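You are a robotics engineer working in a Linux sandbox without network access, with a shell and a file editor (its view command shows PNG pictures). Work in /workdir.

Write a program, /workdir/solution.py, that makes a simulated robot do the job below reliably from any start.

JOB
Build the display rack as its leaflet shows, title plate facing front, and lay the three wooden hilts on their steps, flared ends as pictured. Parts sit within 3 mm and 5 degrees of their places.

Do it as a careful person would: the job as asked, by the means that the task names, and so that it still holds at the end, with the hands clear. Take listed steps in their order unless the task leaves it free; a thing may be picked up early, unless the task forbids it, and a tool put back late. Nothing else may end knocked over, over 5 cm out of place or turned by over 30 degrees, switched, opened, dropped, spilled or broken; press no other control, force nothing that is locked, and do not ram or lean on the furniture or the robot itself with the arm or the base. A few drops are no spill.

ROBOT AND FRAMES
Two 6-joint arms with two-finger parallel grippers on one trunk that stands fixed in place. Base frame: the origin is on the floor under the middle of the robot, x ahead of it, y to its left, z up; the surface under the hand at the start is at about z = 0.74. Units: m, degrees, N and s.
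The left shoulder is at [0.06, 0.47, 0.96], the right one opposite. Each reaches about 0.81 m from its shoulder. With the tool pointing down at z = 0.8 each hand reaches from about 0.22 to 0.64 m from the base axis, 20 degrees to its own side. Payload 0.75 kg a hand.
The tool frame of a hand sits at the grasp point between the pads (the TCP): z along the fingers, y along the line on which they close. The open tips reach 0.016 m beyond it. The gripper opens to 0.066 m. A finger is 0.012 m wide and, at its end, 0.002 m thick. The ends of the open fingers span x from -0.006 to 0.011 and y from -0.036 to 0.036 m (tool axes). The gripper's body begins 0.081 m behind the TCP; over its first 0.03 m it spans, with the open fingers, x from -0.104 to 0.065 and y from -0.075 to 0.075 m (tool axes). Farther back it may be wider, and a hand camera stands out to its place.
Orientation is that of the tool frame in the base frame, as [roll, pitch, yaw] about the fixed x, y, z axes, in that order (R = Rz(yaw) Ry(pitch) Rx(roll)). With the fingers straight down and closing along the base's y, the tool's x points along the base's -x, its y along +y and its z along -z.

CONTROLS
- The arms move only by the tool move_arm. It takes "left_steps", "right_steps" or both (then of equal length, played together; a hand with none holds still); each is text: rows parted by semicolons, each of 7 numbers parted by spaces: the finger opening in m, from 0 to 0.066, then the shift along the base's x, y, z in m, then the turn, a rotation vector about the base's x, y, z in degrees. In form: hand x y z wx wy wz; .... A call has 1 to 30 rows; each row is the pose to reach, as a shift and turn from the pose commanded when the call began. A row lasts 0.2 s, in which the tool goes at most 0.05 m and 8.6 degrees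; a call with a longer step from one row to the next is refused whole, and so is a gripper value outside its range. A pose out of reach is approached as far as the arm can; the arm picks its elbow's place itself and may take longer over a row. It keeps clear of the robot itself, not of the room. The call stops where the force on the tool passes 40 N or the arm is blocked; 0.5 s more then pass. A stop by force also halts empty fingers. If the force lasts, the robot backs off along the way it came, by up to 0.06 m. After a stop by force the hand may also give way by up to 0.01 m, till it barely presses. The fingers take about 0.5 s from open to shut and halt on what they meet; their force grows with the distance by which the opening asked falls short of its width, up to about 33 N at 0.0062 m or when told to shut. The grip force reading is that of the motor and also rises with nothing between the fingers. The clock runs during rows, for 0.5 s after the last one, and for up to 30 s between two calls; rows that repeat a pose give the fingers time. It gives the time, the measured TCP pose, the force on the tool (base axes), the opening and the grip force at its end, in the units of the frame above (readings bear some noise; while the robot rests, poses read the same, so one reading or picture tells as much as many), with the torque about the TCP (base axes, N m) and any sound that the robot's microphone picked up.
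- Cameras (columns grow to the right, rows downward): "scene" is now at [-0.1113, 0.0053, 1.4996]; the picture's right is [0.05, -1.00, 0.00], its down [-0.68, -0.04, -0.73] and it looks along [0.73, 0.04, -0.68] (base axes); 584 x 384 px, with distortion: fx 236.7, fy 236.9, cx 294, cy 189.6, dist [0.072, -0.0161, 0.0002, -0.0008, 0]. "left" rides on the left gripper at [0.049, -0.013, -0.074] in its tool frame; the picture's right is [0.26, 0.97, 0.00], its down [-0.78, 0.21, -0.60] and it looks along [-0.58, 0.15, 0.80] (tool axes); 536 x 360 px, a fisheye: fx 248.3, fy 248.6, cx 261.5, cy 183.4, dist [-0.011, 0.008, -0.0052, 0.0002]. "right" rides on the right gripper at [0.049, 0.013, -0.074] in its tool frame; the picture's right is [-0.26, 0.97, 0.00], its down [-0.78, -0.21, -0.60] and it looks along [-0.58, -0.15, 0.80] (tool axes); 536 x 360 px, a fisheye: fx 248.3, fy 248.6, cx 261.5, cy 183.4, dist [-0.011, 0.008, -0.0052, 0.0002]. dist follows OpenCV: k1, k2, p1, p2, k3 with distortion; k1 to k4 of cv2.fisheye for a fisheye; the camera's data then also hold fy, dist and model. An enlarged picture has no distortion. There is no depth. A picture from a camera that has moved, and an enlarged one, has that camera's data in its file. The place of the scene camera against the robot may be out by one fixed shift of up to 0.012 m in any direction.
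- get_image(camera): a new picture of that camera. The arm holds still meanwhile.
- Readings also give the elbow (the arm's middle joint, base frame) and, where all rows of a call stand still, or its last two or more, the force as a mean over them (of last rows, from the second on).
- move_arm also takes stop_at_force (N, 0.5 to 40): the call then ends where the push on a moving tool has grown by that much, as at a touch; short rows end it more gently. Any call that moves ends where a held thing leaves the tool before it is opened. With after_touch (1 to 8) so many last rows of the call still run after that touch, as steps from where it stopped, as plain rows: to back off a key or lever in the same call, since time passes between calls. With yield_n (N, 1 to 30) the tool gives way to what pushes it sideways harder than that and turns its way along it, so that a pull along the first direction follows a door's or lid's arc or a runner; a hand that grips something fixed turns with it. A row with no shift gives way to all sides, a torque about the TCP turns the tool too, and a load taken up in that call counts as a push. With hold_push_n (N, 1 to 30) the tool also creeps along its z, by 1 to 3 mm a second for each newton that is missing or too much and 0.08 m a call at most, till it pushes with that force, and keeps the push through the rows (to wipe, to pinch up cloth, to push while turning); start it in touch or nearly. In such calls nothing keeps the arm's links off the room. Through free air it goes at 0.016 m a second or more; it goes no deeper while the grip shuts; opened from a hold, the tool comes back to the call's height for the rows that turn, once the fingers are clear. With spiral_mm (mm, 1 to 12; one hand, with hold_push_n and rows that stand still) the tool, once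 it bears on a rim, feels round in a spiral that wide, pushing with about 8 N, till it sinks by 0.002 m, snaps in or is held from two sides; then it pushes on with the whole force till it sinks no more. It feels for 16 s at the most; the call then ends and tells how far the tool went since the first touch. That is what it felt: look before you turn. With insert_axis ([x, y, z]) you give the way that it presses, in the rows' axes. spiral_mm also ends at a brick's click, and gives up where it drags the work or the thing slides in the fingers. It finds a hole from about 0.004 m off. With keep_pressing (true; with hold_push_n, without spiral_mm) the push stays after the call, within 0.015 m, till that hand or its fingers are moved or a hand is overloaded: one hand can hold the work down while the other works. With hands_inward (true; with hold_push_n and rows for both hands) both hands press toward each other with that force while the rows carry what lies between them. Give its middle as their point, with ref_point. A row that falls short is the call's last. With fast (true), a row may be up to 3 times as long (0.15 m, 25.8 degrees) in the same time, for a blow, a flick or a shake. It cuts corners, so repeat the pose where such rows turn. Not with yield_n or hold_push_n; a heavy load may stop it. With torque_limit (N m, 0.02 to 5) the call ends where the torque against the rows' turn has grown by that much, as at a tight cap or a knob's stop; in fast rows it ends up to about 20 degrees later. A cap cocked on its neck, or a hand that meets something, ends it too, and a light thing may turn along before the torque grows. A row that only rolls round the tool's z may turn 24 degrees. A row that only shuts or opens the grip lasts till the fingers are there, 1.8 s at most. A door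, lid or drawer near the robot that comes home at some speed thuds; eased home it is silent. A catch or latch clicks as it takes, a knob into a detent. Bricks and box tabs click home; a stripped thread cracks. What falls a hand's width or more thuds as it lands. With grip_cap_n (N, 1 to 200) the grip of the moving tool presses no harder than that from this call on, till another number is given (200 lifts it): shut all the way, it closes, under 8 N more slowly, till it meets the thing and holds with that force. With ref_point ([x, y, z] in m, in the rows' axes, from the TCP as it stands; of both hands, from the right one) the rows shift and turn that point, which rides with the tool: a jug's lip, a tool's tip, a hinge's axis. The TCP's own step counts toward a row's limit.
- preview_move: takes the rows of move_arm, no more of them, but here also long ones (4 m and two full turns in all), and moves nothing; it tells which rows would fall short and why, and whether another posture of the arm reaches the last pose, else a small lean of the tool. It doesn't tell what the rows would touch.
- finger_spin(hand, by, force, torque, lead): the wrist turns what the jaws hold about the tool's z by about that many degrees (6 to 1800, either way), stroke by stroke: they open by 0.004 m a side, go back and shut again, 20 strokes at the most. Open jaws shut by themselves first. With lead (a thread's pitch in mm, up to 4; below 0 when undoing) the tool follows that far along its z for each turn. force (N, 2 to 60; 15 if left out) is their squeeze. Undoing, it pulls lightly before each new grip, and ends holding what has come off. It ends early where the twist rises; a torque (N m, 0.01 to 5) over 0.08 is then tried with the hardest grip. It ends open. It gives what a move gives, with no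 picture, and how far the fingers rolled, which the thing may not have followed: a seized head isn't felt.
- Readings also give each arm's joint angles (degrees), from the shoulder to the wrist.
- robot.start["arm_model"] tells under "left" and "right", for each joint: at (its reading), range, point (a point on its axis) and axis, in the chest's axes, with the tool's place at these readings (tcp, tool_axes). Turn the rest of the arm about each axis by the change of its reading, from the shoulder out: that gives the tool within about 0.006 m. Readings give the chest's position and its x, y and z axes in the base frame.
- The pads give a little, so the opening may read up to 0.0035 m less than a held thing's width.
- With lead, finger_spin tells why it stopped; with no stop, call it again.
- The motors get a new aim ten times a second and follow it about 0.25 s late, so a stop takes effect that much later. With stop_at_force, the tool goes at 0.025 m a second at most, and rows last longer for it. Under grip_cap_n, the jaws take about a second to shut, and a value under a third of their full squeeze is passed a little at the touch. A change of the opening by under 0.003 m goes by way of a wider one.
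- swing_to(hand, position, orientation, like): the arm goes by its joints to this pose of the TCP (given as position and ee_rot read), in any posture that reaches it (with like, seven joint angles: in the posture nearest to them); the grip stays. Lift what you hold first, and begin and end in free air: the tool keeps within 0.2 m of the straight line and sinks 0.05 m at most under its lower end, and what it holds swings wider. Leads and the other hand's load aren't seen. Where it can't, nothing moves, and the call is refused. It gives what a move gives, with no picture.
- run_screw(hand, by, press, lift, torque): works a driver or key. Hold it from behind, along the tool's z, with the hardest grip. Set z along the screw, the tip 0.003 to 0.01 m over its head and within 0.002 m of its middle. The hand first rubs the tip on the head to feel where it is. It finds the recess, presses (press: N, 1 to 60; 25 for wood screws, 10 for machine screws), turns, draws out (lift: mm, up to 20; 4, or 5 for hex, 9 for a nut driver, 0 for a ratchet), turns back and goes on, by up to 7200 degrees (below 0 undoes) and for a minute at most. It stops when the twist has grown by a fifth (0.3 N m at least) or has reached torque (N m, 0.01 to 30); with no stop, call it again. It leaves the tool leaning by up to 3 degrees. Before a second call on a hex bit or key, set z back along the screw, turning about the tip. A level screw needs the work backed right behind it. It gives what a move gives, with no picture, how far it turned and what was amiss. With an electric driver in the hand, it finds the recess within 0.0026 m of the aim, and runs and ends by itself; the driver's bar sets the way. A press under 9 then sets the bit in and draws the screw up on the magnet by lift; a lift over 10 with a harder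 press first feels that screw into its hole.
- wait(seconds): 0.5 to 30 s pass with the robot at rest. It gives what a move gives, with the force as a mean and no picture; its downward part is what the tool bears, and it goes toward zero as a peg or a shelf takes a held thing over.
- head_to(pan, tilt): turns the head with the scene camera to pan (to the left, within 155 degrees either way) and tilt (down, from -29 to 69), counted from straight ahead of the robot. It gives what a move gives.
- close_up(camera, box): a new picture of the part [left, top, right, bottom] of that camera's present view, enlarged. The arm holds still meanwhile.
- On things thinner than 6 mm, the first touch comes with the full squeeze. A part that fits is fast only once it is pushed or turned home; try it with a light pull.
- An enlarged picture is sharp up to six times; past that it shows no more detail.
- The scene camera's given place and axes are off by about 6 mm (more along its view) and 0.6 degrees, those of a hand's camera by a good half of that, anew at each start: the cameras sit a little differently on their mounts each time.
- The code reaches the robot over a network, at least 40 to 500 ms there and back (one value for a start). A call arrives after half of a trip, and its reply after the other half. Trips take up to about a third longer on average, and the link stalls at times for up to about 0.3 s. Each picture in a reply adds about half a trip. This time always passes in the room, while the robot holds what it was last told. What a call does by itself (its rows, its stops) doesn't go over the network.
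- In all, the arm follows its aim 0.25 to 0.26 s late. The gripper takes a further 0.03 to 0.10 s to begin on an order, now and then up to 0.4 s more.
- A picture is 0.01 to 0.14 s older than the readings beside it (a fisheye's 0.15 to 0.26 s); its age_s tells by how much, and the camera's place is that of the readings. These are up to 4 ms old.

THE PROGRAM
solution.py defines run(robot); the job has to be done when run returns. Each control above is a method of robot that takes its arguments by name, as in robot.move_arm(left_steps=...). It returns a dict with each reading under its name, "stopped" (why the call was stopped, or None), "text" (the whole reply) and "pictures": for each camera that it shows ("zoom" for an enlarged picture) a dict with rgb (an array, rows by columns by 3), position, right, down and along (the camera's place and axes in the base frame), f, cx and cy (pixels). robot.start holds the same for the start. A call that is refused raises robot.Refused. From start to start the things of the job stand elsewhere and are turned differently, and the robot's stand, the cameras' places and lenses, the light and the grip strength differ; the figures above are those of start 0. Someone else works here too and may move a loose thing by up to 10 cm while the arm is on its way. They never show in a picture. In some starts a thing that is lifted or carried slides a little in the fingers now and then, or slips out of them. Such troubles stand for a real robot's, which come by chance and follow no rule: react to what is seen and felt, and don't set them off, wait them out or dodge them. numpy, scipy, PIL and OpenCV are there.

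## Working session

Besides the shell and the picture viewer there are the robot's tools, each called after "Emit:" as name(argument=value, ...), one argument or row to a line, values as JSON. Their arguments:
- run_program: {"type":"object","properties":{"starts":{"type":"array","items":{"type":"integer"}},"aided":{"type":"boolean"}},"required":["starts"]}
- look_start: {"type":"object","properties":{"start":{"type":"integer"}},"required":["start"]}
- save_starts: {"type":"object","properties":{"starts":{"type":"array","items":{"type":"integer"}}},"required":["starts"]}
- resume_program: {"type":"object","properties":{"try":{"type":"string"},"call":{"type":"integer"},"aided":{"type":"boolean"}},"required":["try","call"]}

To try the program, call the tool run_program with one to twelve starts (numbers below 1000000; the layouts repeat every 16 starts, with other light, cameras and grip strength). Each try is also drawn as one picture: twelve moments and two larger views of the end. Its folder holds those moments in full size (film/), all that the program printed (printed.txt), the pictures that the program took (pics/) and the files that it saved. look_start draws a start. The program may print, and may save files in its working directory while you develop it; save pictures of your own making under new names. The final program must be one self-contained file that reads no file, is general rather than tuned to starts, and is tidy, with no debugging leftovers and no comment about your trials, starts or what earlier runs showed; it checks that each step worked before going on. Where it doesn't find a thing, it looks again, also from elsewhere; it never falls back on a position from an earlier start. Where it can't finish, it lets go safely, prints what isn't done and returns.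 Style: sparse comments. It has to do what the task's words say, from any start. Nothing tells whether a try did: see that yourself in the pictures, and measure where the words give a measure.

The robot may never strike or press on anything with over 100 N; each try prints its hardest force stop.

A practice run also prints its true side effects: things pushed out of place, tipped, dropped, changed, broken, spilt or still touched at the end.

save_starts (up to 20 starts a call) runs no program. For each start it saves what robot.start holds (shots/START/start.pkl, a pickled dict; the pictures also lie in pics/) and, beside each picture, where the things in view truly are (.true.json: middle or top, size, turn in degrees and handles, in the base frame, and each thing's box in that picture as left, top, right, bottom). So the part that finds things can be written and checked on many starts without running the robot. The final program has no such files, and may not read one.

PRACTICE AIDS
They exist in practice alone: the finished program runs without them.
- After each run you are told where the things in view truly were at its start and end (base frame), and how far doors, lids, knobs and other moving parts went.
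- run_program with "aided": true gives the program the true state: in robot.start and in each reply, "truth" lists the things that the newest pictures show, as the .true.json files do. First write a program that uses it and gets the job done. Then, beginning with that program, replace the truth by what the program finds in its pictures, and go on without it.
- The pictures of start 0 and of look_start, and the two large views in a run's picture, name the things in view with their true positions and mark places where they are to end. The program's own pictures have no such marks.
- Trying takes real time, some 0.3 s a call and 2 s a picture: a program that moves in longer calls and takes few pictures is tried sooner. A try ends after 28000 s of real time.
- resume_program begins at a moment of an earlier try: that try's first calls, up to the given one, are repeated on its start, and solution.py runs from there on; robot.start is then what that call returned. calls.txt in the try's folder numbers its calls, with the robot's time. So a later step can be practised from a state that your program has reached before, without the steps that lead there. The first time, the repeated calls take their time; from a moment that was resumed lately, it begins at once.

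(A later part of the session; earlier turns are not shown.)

```bash
cd /workdir; ls; wc -l src/*.py; ls runs | tail -20; cat tmp/tr.sh; cat exp/debug.py
```

```text
build.py
bun.py
bundle.py
calib.pkl
cams.pkl
dev.py
errfit.py
errmodel.py
exp
explib.py
fitgeo.py
geo.json
mk.py
mont.py
pics
plot.py
py
rect0.py
runs
shots
solution.py
src
start0
tmp
   298 src/a_geom.py
   297 src/b_vision.py
    74 src/c_kin.py
   135 src/d_parts.py
   349 src/e_arm.py
   112 src/f_kinds.py
   253 src/g_find.py
   364 src/h_plan.py
   545 src/i_job.py
  2427 total
021_start34
021_start48
022_start22
022_start29
022_start34
022_start48
023_start22
023_start29
023_start34
023_start48
024_start3
025_start35
025_start37
025_start42
025_start44
026_start0
027_start43
027_start47
027_start53
027_start60
#!/bin/bash
# tr.sh RUN FROM TO : compact trace
sed -n "/$2/,/${3:-ZZZZ}/p" runs/$1/trace.txt | sed -E 's/ plan \[[^]]*\]//; s/ F \[.*//; s/\[ +/[/g; s/ +/ /g; s/-0\. /0 /g; s/-0\.\]/0]/g; s/([0-9])\. /\1 /g; s/([0-9])\.\]/\1]/g; s/ +\]/]/g' | { if [ -z "$H" ]; then sed -E 's/ \| host [^|S]*//g'; else cat; fi; } | cut -c1-${W:-170}


import pickle, time, traceback
np.set_printoptions(precision=2,suppress=True,linewidth=220)
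RESUME=None; STOP_AFTER=None; MAXT=99; NT=[]
class Skip(BaseException): pass
def stop_now(): NT.clear(); raise Skip
LOG=[]; STATES={}; OUT=open('trace.txt','w')
def say(*a): print(*a,file=OUT,flush=True)
class Wrap:
    def __init__(s,r,n=0): s.r=r; s.start=r.start; s.Refused=r.Refused; s.n=n; s.t=0; s.pic=0
    def __getattr__(s,n):
        def f(**k):
            o=getattr(s.r,n)(**k); s.n+=1; s.t=o.get('time',s.t); s.last=o
            LOG.append((s.n,n,k,{a:b for a,b in o.items() if a not in('pictures','text')}))
            snd=[l for l in o['text'].split('\n') if 'sound' in l.lower() or 'hear' in l.lower()]
            if snd: say('   SOUND',s.n,snd)
            return o
        return f
def overlay(view,marks,gain=1.3):
    im=np.ascontiguousarray((255*(view.rgb/255.)**(1/gain)).astype(np.uint8)[...,::-1])
    for m in marks:
        uv=view.project(apply(m.thing.world,m.P)); sup=getattr(m,'support',np.zeros(len(m)))
        for p,s in zip(uv,sup): cv2.circle(im,(int(p[0]*16),int(p[1]*16)),11,(0,255,0) if s>0.4 else (0,0,255),-1,cv2.LINE_AA,4)
    return im
def mmdeg(d): return np.r_[d[:3]*1000,np.degrees(d[3:])].round(1)
def diff(A,B): return np.r_[(B-A)[:3,3]*1000,np.degrees(logr(B[:3,:3]@A[:3,:3].T))]
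def toolinfo(T): z=T[:3,2]; return 'tilt %2.0f az %4.0f camz %.1f'%(between(z,-EZ),np.degrees(np.arctan2(z[1],z[0])),(T@nominal_mount(1))[2,2])
def patch(cls):
    def deco(f):
        old=getattr(cls,f.__name__); setattr(cls,f.__name__,lambda self,*a,**k:f(old,self,*a,**k))
    return deco
@patch(Job)
def look(old,self,arm,parts=(),goal=None):
    hosts=goal.hosts if goal else []
    t=time.process_time(); rel=[p.T for p in parts]; hb=[h.world for h in hosts]; c0=arm.camera.T
    fit=old(self,arm,parts,goal); n=self.robot.n; V=fit.views
    Q=lambda *a:' '.join('%.2f/%d'%fit.quality(*a,view=v) for v in V)
    s='  look %d %s q%s cam %s'%(n,arm.name[0],Q(),mmdeg(offset(c0,arm.camera.T))[:3])
    for p,T in zip(parts,rel): C=pose(p.kind.centre); s+=' | %s m%.2f %s %s'%(p.name,p.merit,Q(p),mmdeg(offset(T@C,p.T@C)))
    for h,T in zip(hosts,hb): s+=' | host %.2f/%d %s roll %.1f'%(*fit.quality(h),(h.T[:3,3]*1000).round(1),np.degrees(logr(h.T[:3,:3]))[0])
    if getattr(self,'watch',None): s+=' SHORT %.2f'%(self.watch[0].short(self.watch[1])*1000)
    say(s); cv2.imwrite('o_%04d.jpg'%n,np.hstack([np.pad(overlay(v,[m for m in fit.marks if m.view is v]),((0,max(w.size[1] for w in V)-v.size[1]),(0,0),(0,0))) for v in V]),[1,88])
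    return fit
@patch(Job)
def close_on(old,self,arm,part,grasp):
    T=part.world@grasp.T; say(' close_on',self.robot.n,arm.name,part.name,toolinfo(T),'at',(apply(grasp.T,[0.003,0,0.013])*1000).round(),'w',grasp.width,'centre',(part.centre*1000).round(1))
    try: old(self,arm,part,grasp)
    finally: say('   closed',self.robot.n,'width %.1f'%arm.width,'off',diff(T,arm.tool.world))
@patch(Job)
def set_in(old,self,arm,goal):
    T=arm.tool_for(goal.world); q=arm.solve(T,0); self.goal=goal; self.pushes=0; self.tries=0
    say(' set_in',self.robot.n,goal.name,arm.name,toolinfo(T),None if q is None else np.degrees(q).round()); part=arm.held
    old(self,arm,goal); say('   result',diff(goal.world,part.world),'merit %.2f'%part.merit)
    SUM.append('%d/%d'%(self.pushes,self.tries))
@patch(Arm)
def inch(old,self,point,targets,way):
    if self.held is None:
        loc=apply(inv(self.tool.world),point); due=old(self,point,targets,way); say('   prod inch',JOB[0].robot.n,'want %.2f got %s'%((targets[-1]-point)@way*1000,((apply(self.tool.world,loc)-point)*1000).round(2))); return due
    j=JOB[0]; g=j.goal; loc=apply(inv(self.held.world),point); due=old(self,point,targets,way); N=lambda p:g.error(shifted(g.world,p-apply(g.world,g.nose)))
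    isnose=np.linalg.norm(loc-g.nose)<0.012
    e=g.error(self.held.world) if isnose else N(apply(self.held.world,loc)); ew=N(targets[-1]); ed=N(due); h=ew[0]-g.depth
    j.pushes+=len(targets)>2; j.tries+=abs(h-4.5)<0.3
    say('   %s %d h %.1f->%.1f aim %s plan %s err %s rot %s F %s'%('slide' if not isnose else 'PUSH' if h<0 else 'inch',j.robot.n,h,e[0]-g.depth,ew[1].round(1),(ed[1]-ew[1]).round(1),(e[1]-ew[1]).round(1),diff(g.world,self.held.world)[3:].round(1),np.round(j.robot.last[self.name+'_contact_force'])))
    return due
@patch(Arm)
def stir(old,self,moves):
    j=JOB[0]; g=j.goal; old(self,moves); e=g.error(self.held.world); SUM.append('s')
    say('   STIR %d h %.1f err %s F %s'%(j.robot.n,e[0]-g.depth,e[1].round(1),np.round(j.robot.last[self.name+'_contact_force'])))
@patch(Job)
def press_home(old,self,arm,goal):
    r=old(self,arm,goal); say('   home',self.robot.n,r,diff(goal.world,arm.held.world),'w %.1f'%arm.width); return r
@patch(Job)
def look_at_held(old,self,arm,goal=None):
    p=arm.held; T=p.T; old(self,arm,goal); C=pose(p.kind.centre); d=mmdeg(offset(T@C,p.T@C))
    if np.abs(d).max()>1.5: say('    shifted in hand m%.2f'%p.merit,d)
@patch(Job)
def slide_home(old,self,arm,goal):
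    r=old(self,arm,goal); say('   home',self.robot.n,r,diff(goal.world,arm.held.world),'w %.1f'%arm.width); return r
@patch(Job)
def push_home(old,self,goal,part):
    say(' nudge',self.robot.n,'short %.1f'%(goal.short(part)*1000)); SUM.append('N'); self.watch=(goal,part)
    try: old(self,goal,part)
    finally: self.watch=None
    say('   result',diff(goal.world,part.world))
@patch(Planner)
def prod(old,self,*a):
    r=old(self,*a); say('   prod',r[0].name,toolinfo(pose(R=r[1]))); return r
@patch(Job)
def hand_over(old,self,giver,X,grasp): say(' hand_over',self.robot.n,(X[:3,3]*1000).round(),toolinfo(giver.tool_for(X))); SUM.append('H'); old(self,giver,X,grasp)
@patch(Job)
def put_down(old,self,*a): say(' put_down',self.robot.n); SUM.append('PUT'); old(self,*a)
@patch(Job)
def search(old,self,kind): say(' search',self.robot.n,kind.name); SUM.append('SEARCH'); old(self,kind)
@patch(Job)
def sight(old,self,arm,part):
    r=old(self,arm,part)
    if not r: say('   NOT AS EXPECTED',part.merit); SUM.append('moved')
    return r
@patch(Trouble)
def __init__(old,self,*a):
    old(self,*a)
    if JOB: say(' TROUBLE',JOB[0].robot.n,a[0][:100],[round(x.width,1) for x in JOB[0].arms.values()]); SUM.append('T'); NT.append(1)
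@patch(Job)
def recover(old,self,*a): (len(NT)>MAXT) and stop_now(); old(self,*a)
@patch(Bench)
def hunt(old,self,*a,**k):
    n=len(self.parts); t=time.process_time(); old(self,*a,**k)
    say('  hunt %.1fs'%(time.process_time()-t),[(p.name,round(float(p.merit),2),(p.centre*1000).round().astype(int).tolist(),round(between(p.world[:3,2],EZ))) for p in self.parts[n:]])
ARM=('rest','astray','base','mount','error','doubt','told','bias','way','aim','q','opening','width','mount_quality')
def snapshot(j):
    b=j.bench; fr=[None,b.plinth,j.arms[1].camera,j.arms[-1].camera]+b.parts
    return dict(parts=[(p.name,p.T,fr.index(p.parent),p.placed,getattr(p,'play',None)) for p in b.parts],plinth=b.plinth.T,head=(b.head.T,b.head.cov),
        whole=dict(f=b.whole.f[0],fy=b.whole.f[1],cx=b.whole.c[0],cy=b.whole.c[1],model=b.whole.model,dist=b.whole.k,shape=b.whole.rgb.shape),
        arms={s:({k:copy.deepcopy(getattr(a,k)) for k in ARM},a.tool.T,fr.index(a.held)) for s,a in j.arms.items()},goals=[fr.index(g.part) if g.part in fr else 0 for g in j.goals])
def restore(j,st):
    b=j.bench; K={k.name:k for k in b.kinds}; b.parts=[Part(K[p[0]],p[1],FLAT) for p in st['parts']]; fr=[None,b.plinth,j.arms[1].camera,j.arms[-1].camera]+b.parts
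    for p,d in zip(b.parts,st['parts']): p.parent,p.placed,p.play,p.merit=fr[d[2]],d[3],d[4],0.8
    b.plinth.T=st['plinth']; b.head=Frame(st['head'][0]); b.head.cov=st['head'][1]; b.whole=View(dict(st['whole'],rgb=np.zeros(st['whole']['shape'],np.uint8)),b.head)
    for s,(d,T,h) in st['arms'].items():
        a=j.arms[s]; a.__dict__.update(d); a.tool.T=T; a.held=fr[h]; a.place(a.q)
        for sd,f in zip(SIDES,a.fingers): f.T=at(0,sd*a.width/2,0)
    for g,i in zip(j.goals,st['goals']):
        g.part=fr[i]
        if g.part: g.part.play=g.play
@patch(Job)
def advance(old,self,goal):
    STATES[self.robot.n]=dict(snapshot(self),time=self.robot.t); pickle.dump(STATES,open('states.pkl','wb')); say('-- state',self.robot.n,goal.name,'t=%.0f'%self.robot.t); old(self,goal)
class Done(BaseException): pass
@patch(Job)
def achieve(old,self,goal):
    if goal.part: return
    if goal.host.part is None or any(u.part is None for u in goal.uprights) or goal.name in SKIP: return
    SUM.clear(); NT.clear(); say('=====',goal.name,self.robot.n)
    try: old(self,goal)
    except (Skip,Trouble):
        SUM.append('FAILED'); FAILS.append(1)
        try: self.recover(goal,True)
        except (Skip,Trouble): raise Done
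        if len(FAILS)>2: raise Done
    finally: ALL.append('%s: %s'%(goal.name.replace(' saddle of step ','').replace('right','R').replace('left','L'),' '.join(SUM)))
    if STOP_AFTER and goal.name==STOP_AFTER: raise Done
SUM=[]; ALL=[]; JOB=[]; FAILS=[]; SKIP=()
@patch(Job)
def __init__(old,self,robot):
    if RESUME:
        keep=Arm.anchor,Arm.calibrate; Arm.anchor=lambda s:None; Arm.calibrate=lambda s,v:None; robot.start=RESUME['start']
    old(self,robot); JOB.append(self)
    if RESUME: Arm.anchor,Arm.calibrate=keep; restore(self,RESUME['state']); self.get_bearings=lambda:None
_run=run
def run(robot):
    global RESUME
    if RESUME: RESUME=min(RESUME,key=lambda r:abs(r['time']-robot.start['time']))
    robot=Wrap(robot,RESUME['call'] if RESUME else 0); t=time.time(); robot.t=robot.start['time']
    st=dict(robot.start); st['pictures']={k:dict(p,rgb=np.zeros((8,8,3),np.uint8)) for k,p in st.get('pictures',{}).items()}; STATES['start']=RESUME['start'] if RESUME else st
    try: _run(robot)
    except Done: pass
    except Exception: say(traceback.format_exc()); print(traceback.format_exc()[-900:])
    finally:
        pickle.dump(LOG,open('log.pkl','wb')); print(' | '.join(ALL)); print('calls',robot.n,'sim %.0f real %.0f cpu %.0f'%(robot.t,time.time()-t,time.process_time()))
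        if JOB: pickle.dump([(p.name,p.centre,p.world) for p in JOB[0].bench.parts],open('end.pkl','wb'))
```

```bash
cd /workdir; cat src/i_job.py
```

```text
# ---------------------------------------------------------------- the job

STILL = spread([0.45, 0.3, 0.45], [0.6, 0.9, 0.6])
SNUG = spread([1.5, 0.5, 1.5], [1.2, 3, 1.2])
SLID = spread([6, 0.6, 6], [2, 13, 2])


class Job:
    def __init__(self, robot):
        self.robot, self.bench = robot, Bench(robot)
        self.arms = {}
        for side in SIDES:
            Arm(robot, side, self.arms)
        self.goals = leaflet(self.bench.kinds, self.bench.plinth)

    # -- getting about

    def obstacles(self, arm):
        other = self.arms[-arm.side]
        things = [t for t in self.bench.blockers if t is not arm.held]
        return Obstacles(solids_of([(t.world, t.shape) for t in things] + other.body(other.q)))

    def go(self, arm, T, opening=None):
        q = arm.solve(T, margin=0.0)
        if q is None:
            raise Trouble("the %s arm doesn't reach that far" % arm.name)
        arm.follow(arm.route(q, self.obstacles(arm), opening), opening=opening)

    def park(self, arm):
        if not arm.resting:
            arm.follow(arm.route(arm.rest, self.obstacles(arm)))

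    def move_by(self, arm, *shifts, **options):
        """Takes the first of these shifts that the arm can make."""
        for shift in shifts:
            T = shifted(arm.tool.world, shift)
            if arm.line(T) is not None:
                return arm.glide(T, **options)

    def stand_off(self, arm, T, opening):
        """A pose behind a grasp from which the hand can look before it is near anything."""
        obstacles, poses = self.obstacles(arm), [backed(T, mm) for mm in (BACK_OFF, 60, 80, 100, 30)]
        poses = [P for P in poses if arm.line(P, T) is not None] or [T]
        return max(poses, key=lambda P: obstacles.clearance(arm.hand(P, opening), 15 * MM))

    def withdraw(self, arm):
        back = -arm.tool.world[:3, 2]
        self.move_by(arm, back * BACK_OFF * MM, back * 25 * MM, 30 * MM * EZ, touching=True)

    # -- seeing

    def silhouette(self, *arms):
        return [Frame(T, shape=shape, grow=2 * MM) for arm in arms
                for T, shape in arm.hand(arm.tool.world, arm.width) + arm.limbs(arm.q)]

    def locate(self, arm, view, landmarks):
        """Fits a hand's camera to things that stand still."""
        doubt = arm.doubt
        view.bystanders = arm.fingers + self.silhouette(self.arms[-arm.side])
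        for arm.doubt in (doubt, 9 * doubt):
            arm.predict()
            fit = Fit([view], landmarks, self.bench.blockers, [arm.camera])
            if np.sqrt(np.diag(arm.expected)[:3].max()) * view.f[0] > 0.37:
                fit.search()
            quality, count = fit.refine().quality()
            if quality > 0.45:
                return True
            if count < 150:
                break
        arm.doubt = doubt
        arm.predict()
        return False

    def look(self, arm, parts=(), goal=None):
        """Fits the cameras and the parts within their priors. At a goal the head and the idle hand look too."""
        bench, other, views, free, located = self.bench, self.arms[-arm.side], [], list(parts), []
        landmarks = [t for t in bench.things if t not in parts]
        if goal:
            views.append(bench.close_up(goal.focus, self.silhouette(*self.arms.values())))
            free += [bench.head] + [host.expect(host.play) for host in goal.hosts]
        if goal and other.resting:
            view = other.picture(goal.focus)
            if self.locate(other, view, landmarks):
                views, located = views + [view], [other]
        views.insert(0, arm.picture())
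        located += [arm] * self.locate(arm, views[0], landmarks)
        for part in parts:
            Fit(views, [part], bench.blockers, [part]).search(3, 800)
        fit = Fit(views, bench.things, bench.blockers, [a.camera for a in located] + free).refine()
        for a in located:
            a.learn()
        for view in views:
            bench.balance([view])
        for part in parts:
            part.rate(fit)
        return fit

    def look_at_held(self, arm, goal=None):
        """Takes the part to sit in the fingers as it did, unless another pose fits clearly better."""
        part, start = arm.held, arm.held.T
        grip = inv(arm.tool.T @ pose(TIP * MM)) @ start
        views = self.look(arm, [part.expect(carried(STILL, grip))], goal).views
        best = part.merit, part.T
        for sigma, doubt, enough, count in ((SNUG, 0.03, 0.72, 800), (SLID, 0.06, 0.6, 3000)):
            if best[0] < enough:
                part.expect(carried(sigma, grip), start)
                part.rate(Fit(views, [part], self.bench.blockers, [part]).search(4, count).refine())
                best = (part.merit, part.T) if part.merit > best[0] + doubt else best
        part.merit, part.T = best

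    def survey(self, kinds, **options):
        for arm in self.arms.values():
            self.park(arm)
        views = self.bench.photograph(self.silhouette(*self.arms.values()))
        self.bench.hunt(kinds, views, **options)
        return views

    def get_bearings(self):
        for arm in self.arms.values():
            arm.follow([arm.rest])
        base = self.bench.find_kit()
        for arm in self.arms.values():
            arm.base = base
            arm.place(arm.q)
        self.survey(self.bench.kinds)
        for arm in self.arms.values():
            arm.overlook(np.array([10, -40 * arm.side, 80]) * MM)
            for x, y, yaw, tilt in ((-0.12, 0.2, 0, 5), (-0.06, 0.26, 80, 20), (-0.1, 0.13, -80, -20)):
                T = pose([x, y * arm.side, 0.2], rot(EZ, yaw * arm.side) @ rot(EY, -tilt) @ DOWN)
                if arm.solve(T) is not None:
                    self.go(arm, T)
                    view = self.look(arm).views[0]
                    if arm.mount_quality < 0.85:
                        arm.calibrate(view)
            self.park(arm)

    def search(self, kind):
        """Looks for a part: from the head, then from above with the hands."""
        bench = self.bench
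        views = self.survey([kind])
        if not bench.loose(kind):
            bench.hunt([kind], views, thorough=True, enough=0.55)
        spots = sorted(grid((-0.26, -0.5), (0.24, 0.52), 0.17), key=lambda p: np.linalg.norm(p[:2] - kind.last_seen[:2]))
        for spot in spots:
            if bench.loose(kind):
                return
            for arm in sorted(self.arms.values(), key=lambda a: -a.side * spot[1]):
                T = self.vantage(arm, spot)
                if T is not None:
                    self.park(self.arms[-arm.side])
                    self.go(arm, T, WIDEST)
                    bench.hunt([kind], self.look(arm).views, spot[:2] + [[-0.11], [0.11]], thorough=True, enough=0.55)
                    break
        if not bench.loose(kind):
            raise Trouble("no %s is to be found" % kind.name)

    def vantage(self, arm, spot, distance=0.25):
        """A pose of the tool from which the camera looks down on the spot."""
        options, obstacles = [], self.obstacles(arm)
        for yaw, lean in itertools.product(range(0, 360, 30), (-40, -20, 0, 20)):
            R = rot(EZ, yaw) @ rot(EX, 180 + lean)
            T = pose(spot, R) @ pose(-distance * unit([0, -0.25, 1])) @ arm.tool.T
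            options.append((0.3 * strain(arm, T) + ((lean + 14) / 25) ** 2, T))

        def exact(low, T, _):
            return (low if obstacles.clearance(arm.body(arm.solve(T, margin=0.02), WIDEST)) > 25 * MM else NEVER), T

        return cheapest(options, exact)[1]

    def sight(self, arm, part):
        """Whether a loose part still lies as it did. If not, the view is searched for it."""
        bench, before = self.bench, part.world
        views = self.look(arm, [part.loosen(spread(2.5, 2.5))]).views
        if part.merit < 0.6:
            bench.parts.remove(part)
            again = bench.examine(part.kind, before, views, TUMBLED)
            if again.merit > part.merit + 0.04:
                part.T, part.merit = again.T, again.merit
            count, reach = len(bench.parts), 0.015 if part.merit > 0.48 else 0.12
            bench.hunt([part.kind], views, part.centre[:2] + [[-reach], [reach]], True, max(0.55, part.merit + 0.07))
            if any(np.linalg.norm(p.centre - part.centre) < part.kind.radius for p in bench.parts[count:]):
                return False
            if part.merit < 0.45 or not bench.missing(part.kind):
                bench.forget([part])
                return False
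            bench.parts.append(part)
        distance, turn = gap(before @ pose(part.kind.centre), part.world @ pose(part.kind.centre))
        return distance < 8 * MM and turn < 10

    # -- taking and giving

    def approach(self, arm, part, grasp):
        """Gets onto the line of the grasp, goes nearer along it and looks again."""
        T = part.world @ grasp.T
        x, y, z = apply(inv(T), arm.tool.world[:3, 3]) / MM
        if np.hypot(x, y) > 4:
            arm.glide(backed(T, max(-z, 20)))
        arm.glide(backed(T, 20))
        self.look(arm, [part.loosen(spread(0.8, 0.7))])
        if part.merit < 0.35:
            self.miss(arm, part, grasp)

    def miss(self, arm, part, grasp):
        part.misses.append(grasp.T)
        arm.grip(grasp.opening)
        self.withdraw(arm)
        raise Trouble("the %s wasn't caught" % part.name)

    def close_on(self, arm, part, grasp):
        for back in (9, 3, 0):
            arm.glide(backed(part.world @ grasp.T, back), rest=back == 0)
        T = part.world @ grasp.T
        arm.grip(0)
        if not max(EMPTY, 0.85 * grasp.width - 2) < arm.width < grasp.width + 1.4:
            self.miss(arm, part, grasp)
        between_fingers = inv(arm.tool.world) @ T
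        part.parent, part.T = arm.camera, arm.tool.T @ pose(between_fingers[:3, 3] * [1, 0, 1]) @ inv(grasp.T)
        arm.held = part

    def pick(self, arm, part, grasp, goal):
        engaged = goal.engaged(part)
        self.park(self.arms[-arm.side])
        part.kind.last_seen = part.centre
        self.go(arm, self.stand_off(arm, part.world @ grasp.T, grasp.opening), grasp.opening)
        if not self.sight(arm, part):
            return
        self.approach(arm, part, grasp)
        self.close_on(arm, part, grasp)
        if not engaged:
            self.move_by(arm, 22 * MM * EZ, 12 * MM * EZ, speed=0.25, touching=True)
            self.move_by(arm, 50 * MM * EZ, 25 * MM * EZ)
        self.look_at_held(arm, goal if engaged else None)

    def let_go(self, arm, by=10):
        part, arm.held = arm.held, None
        if part.parent is arm.camera:
            part.attach(None)
        arm.relax()
        arm.grip(min(arm.width + by, WIDEST))
        self.withdraw(arm)

    def hand_over(self, giver, X, grasp):
        taker, part = self.arms[-giver.side], giver.held
        self.park(taker)
        self.go(giver, giver.tool_for(X))
        self.look_at_held(giver)
        self.go(taker, self.stand_off(taker, part.world @ grasp.T, grasp.opening), grasp.opening)
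        self.look(taker, [part.loosen(spread(1, 0.7))])
        self.approach(taker, part, grasp)
        self.close_on(taker, part, grasp)
        self.let_go(giver, 14)
        self.park(giver)
        self.look_at_held(taker)

    def put_down(self, arm, goal):
        """Lays what the hand holds on a free spot, turned much as it is needed, to be found and taken anew."""
        part, kind, obstacles = arm.held, arm.held.kind, self.obstacles(arm)
        shoulder, options = apply(arm.base, arm.chain.shoulder), []
        for down, yaw in itertools.product(kind.downs[:2], range(0, 360, 30)):
            down = min((part.world[:3, :3] @ S[:3, :3] @ unit(down) for S in kind.turns), key=lambda d: d[2])
            R = align(down, -EZ) @ part.world[:3, :3]
            rest = kind.resting(rot(EZ, yaw + np.degrees(np.arctan2(R[0, 1], R[1, 1]))) @ R)
            turn = min(gap(rest @ S, goal.world)[1] for S in kind.turns) / 30 + between(down, -EZ) / 60
            for spot in grid((-0.17, -0.43), (0.3, 0.41), 0.04):
                X = shifted(rest, spot + 3 * MM * EZ)
                far = (np.linalg.norm((spot - shoulder)[:2]) - 0.44) / 0.08
                if abs(far) < 3 and obstacles.clearance([(shifted(X, 7 * MM * EZ), kind.shape)], 5 * MM, 4 * MM) > 4 * MM:
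                    options.append((turn + far ** 2 + strain(arm, arm.tool_for(X)) + strain(arm, arm.tool_for(shifted(X, 0.05 * EZ))), X))

        def exact(cost, X, _):
            body = arm.hand(arm.tool_for(X), arm.width + 10) + [(shifted(X, 7 * MM * EZ), part.shape)]
            return cost + 3 * tight(obstacles, body), X

        X = cheapest(options, exact, most=300)[1]
        if X is not None:
            self.go(arm, arm.tool_for(shifted(X, 0.05 * EZ)))
            arm.glide(arm.tool_for(shifted(X, -3 * MM * EZ)), 0.25, touching=True)
        self.let_go(arm)
        self.bench.parts.remove(part)
        part.kind.last_seen = part.centre

    # -- setting in

    def slant(self, arm, goal):
        """A sideways drift for the approach that keeps the big joints turning one way and the part clear."""
        q, obstacles = arm.solve(arm.tool_for(goal.before(0)), margin=0.0), self.obstacles(arm)
        if q is None:
            raise Trouble("the %s arm doesn't reach the place" % arm.name)
        rates = np.linalg.inv(arm.motion(q, apply(goal.before(0), goal.nose)))[:3, :3]

        def worth(u):
            margin = np.abs(rates @ (goal.way - u)) / np.linalg.norm(np.cross(rates, goal.way), axis=1)
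            X = goal.before(14, 14 * MM * u)
            room = obstacles.clearance([(X, goal.kind.shape)] + arm.hand(arm.tool_for(X), arm.width), 5 * MM)
            return min(margin.min(), 0.2) + 0.08 * room / MM

        return max((0.22 * rot(goal.way, a) @ EX for a in range(0, 360, 30)), key=worth)

    def stir(self, arm, goal):
        ring = [goal.across(60 * k) * goal.catch * min(0.5 + k / 12, 1) for k in range(13)] + [0.0]
        arm.stir([goal.before(0, r) @ inv(goal.before(0)) for r in ring])

    def enter(self, arm, goal, bias):
        """Brings the nose into the hole, stirring it where it bears on the rim."""
        part, way = arm.held, goal.way
        u = self.slant(arm, goal) * goal.leaves
        for attempt in range(9):
            aim = bias + goal.across(137.5 * attempt) * 0.75 * np.sqrt(max(attempt - 1, 0))

            def stop(mm):
                return goal.before(mm, (aim + u * max(mm - 1, 0)) * MM)

            def lag():
                return (due - apply(part.world, goal.nose)) @ way / MM

            arm.glide(arm.tool_for(stop(goal.lead_in)), touching=True)
            arm.glide(arm.tool_for(stop(7.5)), 0.15, rest=1, touching=not goal.leaves)
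            self.look_at_held(arm, goal)
            if part.merit < 0.35:
                raise Trouble("the %s can't be seen in the fingers" % part.name)
            nose = apply(part.world, goal.nose)
            if gap(part.world, stop(7.5))[1] > goal.skew:
                continue
            for stage in ([4.5], [2]):
                targets = [apply(stop(mm), goal.nose) for mm in stage]
                due = arm.inch(nose, targets if goal.leaves else [nose + way * (way @ (targets[0] - nose))], way)
                nose = due + 0.55 * (apply(part.world, goal.nose) - due)
            if np.linalg.norm(np.cross(nose - targets[0], way)) > goal.catch:
                continue
            aside = (nose - targets[0]) * (not goal.leaves)
            for stage in goal.probes:
                nose = due = arm.inch(nose, [apply(stop(mm), goal.nose) + aside for mm in stage], way)
                if lag() > goal.give:
                    self.stir(arm, goal)
                if lag() > goal.give:
                    break
            else:
                return
        raise Trouble("the %s doesn't go in" % part.name)

    def press_home(self, arm, goal):
        for push, near in ((4, 1.5), (6, 2), (8, 3)):
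            self.move_by(arm, goal.way * (goal.error(arm.held.world)[0] + push) * MM, speed=0.1, touching=True)
            if push > 4:
                self.stir(arm, goal)
            arm.relax()
            self.look_at_held(arm, goal)
            short = goal.error(arm.held.world)[0]
            if short < near:
                return short > -3
        return False

    def slide_home(self, arm, goal):
        """Keeps the fingers on the line through the windows. Where the rail binds, it eases off and tries higher."""
        part, way, binds, fresh = arm.held, goal.way, 0, 0
        for _ in range(30):
            if fresh <= 0 or goal.error(part.world)[0] < 8:
                self.look_at_held(arm, goal)
                fresh = 3
            short = goal.error(part.world)[0]
            if abs(short) < goal.tolerance:
                return True
            local = apply(inv(part.world), apply(arm.tool.world, TIP * MM)) * EX
            held, line = apply(part.world, local), apply(goal.world, local) - way * short * MM
            step = way * np.clip(short, -12, 12) * MM
            target = held + 0.6 * (line + EZ * (0, 2, -1, 3.5)[binds] * MM - held)
            due = arm.inch(held, [target + step * s for s in (0.5, 1)], way)
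            fresh -= 1
            if (due - apply(part.world, local)) @ unit(step) > 4 * MM:
                binds, fresh = binds + 1, 0
                arm.relax()
                self.move_by(arm, -3 * MM * unit(step), speed=0.15, touching=True)
                if binds > 3:
                    break
        raise Trouble("the rail binds")

    def push_home(self, goal, part):
        """Pushes the rail along with shut fingertips: held fast, it would bind between the two windows."""
        sign, extra = np.sign(goal.short(part)), 0.0
        way = goal.way * sign

        def end():
            return goal.ends(part)[int(sign < 0)]

        def touching(point):
            return pose(point - R @ tip, R)

        arm, R, tip = Planner(self.bench, self.arms, goal).prod(end(), way, abs(goal.short(part)))
        self.park(self.arms[-arm.side])
        self.go(arm, touching(end() - 20 * MM * way), 0)
        self.look(arm, [part.loosen(spread(1, 0.5))], goal)
        arm.glide(touching(end() - 6 * MM * way))
        self.look(arm, [part.loosen(spread(1, 0.5))], goal)
        for _ in range(18):
            rest = sign * goal.short(part)
            if rest < 0.5 * MM or goal.stage([part]) is not goal:
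                break
            step = min(rest - 2.5 * MM, 12 * MM) if rest > 5 * MM else rest - 0.2 * MM
            target = end() + way * (step + extra)
            arm.glide(touching(target - 2 * MM * way), 0.12, touching=True)
            if rest < 5 * MM:
                for share in (0.6, 1):
                    point = apply(arm.tool.world, tip)
                    arm.inch(point, [point + share * way * (way @ (target - point))], way)
            reached = apply(arm.tool.world, tip)
            part.T = shifted(part.T, way * max(way @ (reached - end()) - extra, 0))
            arm.glide(touching(reached - 5 * MM * way), 0.15, touching=True)
            self.look(arm, [part.loosen(spread([0.5, 2, 0.5], 0.4))], goal)
            extra = np.clip(way @ (reached - end()), -2 * MM, 3 * MM)
        self.withdraw(arm)
        arm.grip(30)

    def insert(self, arm, goal):
        part, bias = arm.held, np.zeros(3)
        for _ in range(3):
            if goal.error(part.world)[0] > goal.depth - 3:
                self.enter(arm, goal, bias)
            if (self.press_home if goal.firm else self.slide_home)(arm, goal):
                return
            # A long tenon that leans has one end in its slot and the other on the rim.
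            lean = np.cross(goal.way, logr(part.world[:3, :3] @ goal.world[:3, :3].T))
            bias = bias + unit(lean) * (part.kind.radius > 0.04 and np.linalg.norm(lean) > 0.05)
            arm.glide(arm.tool_for(goal.before(8)), touching=True)
        raise Trouble("the %s jams" % part.name)

    def lay(self, arm, goal):
        """Centres the hilt just over its saddles and sets it down lightly: under a push it would slide along."""
        part = arm.held
        for attempt in range(8):
            if not attempt or gap(part.world, goal.world)[1] > goal.skew:
                arm.glide(arm.tool_for(goal.before(0)), 0.3, rest=1, touching=True)
            else:
                arm.inch(part.world[:3, 3], [goal.before(3 - goal.depth)[:3, 3]], goal.way)
            self.look_at_held(arm, goal)
            short, aside = goal.error(part.world)
            if short < 4.5 and (np.abs(aside) < [1.6, 0.8, 1]).all():
                break
        arm.inch(part.world[:3, 3], [goal.before(-goal.depth - 0.5)[:3, 3]], goal.way)

    def set_in(self, arm, goal):
        part = arm.held
        if not goal.engaged(part):
            high = arm.tool_for(goal.before(35))
            self.go(arm, high if arm.solve(high) is not None else arm.tool_for(goal.before(20)))
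            self.look_at_held(arm, goal)
        (self.lay if isinstance(goal, Cradle) else self.insert)(arm, goal)
        self.let_go(arm)
        self.look(arm, [part.loosen(spread(1.2, 1.2))], goal)

    # -- the steps

    def advance(self, goal):
        """Does what comes next for this goal."""
        arm, parts = next((a for a in self.arms.values() if a.held), None), self.bench.loose(goal.kind)
        if isinstance(goal, Tie):
            part = parts[0]
            self.let_go(arm) if arm else self.push_home(goal, part)
        elif arm is None:
            plan = Planner(self.bench, self.arms, goal).fetch(parts)
            if plan is None:
                self.bench.forget(parts)
                raise Trouble("no hand gets at the %s" % goal.kind.name)
            return self.pick(*plan, goal)
        else:
            part = arm.held
            if not goal.engaged(part) and not self.ready(arm, goal):
                return
            self.park(self.arms[-arm.side])
            self.set_in(arm, goal)
        if part.merit < 0.4:
            self.bench.parts.remove(part)
        elif goal.met(part):
            goal.book(part)

    def ready(self, arm, goal):
        """Whether the grasp will do for the goal. If not, the part changes hands or is laid down."""
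        part, planner = arm.held, Planner(self.bench, self.arms, goal)
        grasp = Grasp(inv(part.world) @ arm.tool.world, arm.width + 1)
        plan = planner.onward(arm, grasp, 1)[1]
        plan = planner.onward(arm, grasp, 2)[1] if plan is None else plan
        if plan is None:
            self.put_down(arm, goal)
        elif isinstance(plan, tuple):
            self.hand_over(arm, *plan)
        else:
            part.T = part.T @ inv(plan)
            return True

    def recover(self, goal, give_up):
        """Forgets a part that has slipped out. Giving up, the hand parts with what it holds."""
        for arm in self.arms.values():
            if arm.held and arm.width < EMPTY:
                arm.held.kind.last_seen = arm.held.centre
                self.bench.parts.remove(arm.held)
                arm.held = None
                arm.grip(30)
            if arm.held and give_up:
                self.let_go(arm) if goal.engaged(arm.held) else self.put_down(arm, goal)

    def achieve(self, goal):
        troubles, shaken = 0, False
        for _ in range(25):
            try:
                if shaken:
                    self.recover(goal, troubles % 2 == 0)
                    shaken = False
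                if not self.bench.loose(goal.kind):
                    self.search(goal.kind)
                self.advance(goal.stage(self.bench.loose(goal.kind)))
                if goal.part:
                    return
            except Trouble as trouble:
                print("%s: %s" % (goal.name, trouble))
                troubles, shaken = troubles + 1, True
                if troubles > 6:
                    break
        raise Trouble("the %s isn't in place" % goal.name)

    def work(self):
        self.get_bearings()
        for goal in self.goals:
            self.achieve(goal)

    def retire(self):
        """Lays down whatever is still held and takes the hands away."""
        for goal in [g for g in self.goals if g.part is None][:1] * 2:
            with contextlib.suppress(Trouble):
                self.recover(goal, True)
        for arm in self.arms.values():
            with contextlib.suppress(Trouble):
                if arm.held:
                    self.let_go(arm)
                self.park(arm)


def run(robot):
    job = Job(robot)
    try:
        job.work()
        print("The rack is built.")
    except Trouble as trouble:
        print("Stopped, since %s. Not done: %s." % (trouble, ", ".join(g.name for g in job.goals if g.part is None)))
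    job.retire()
```

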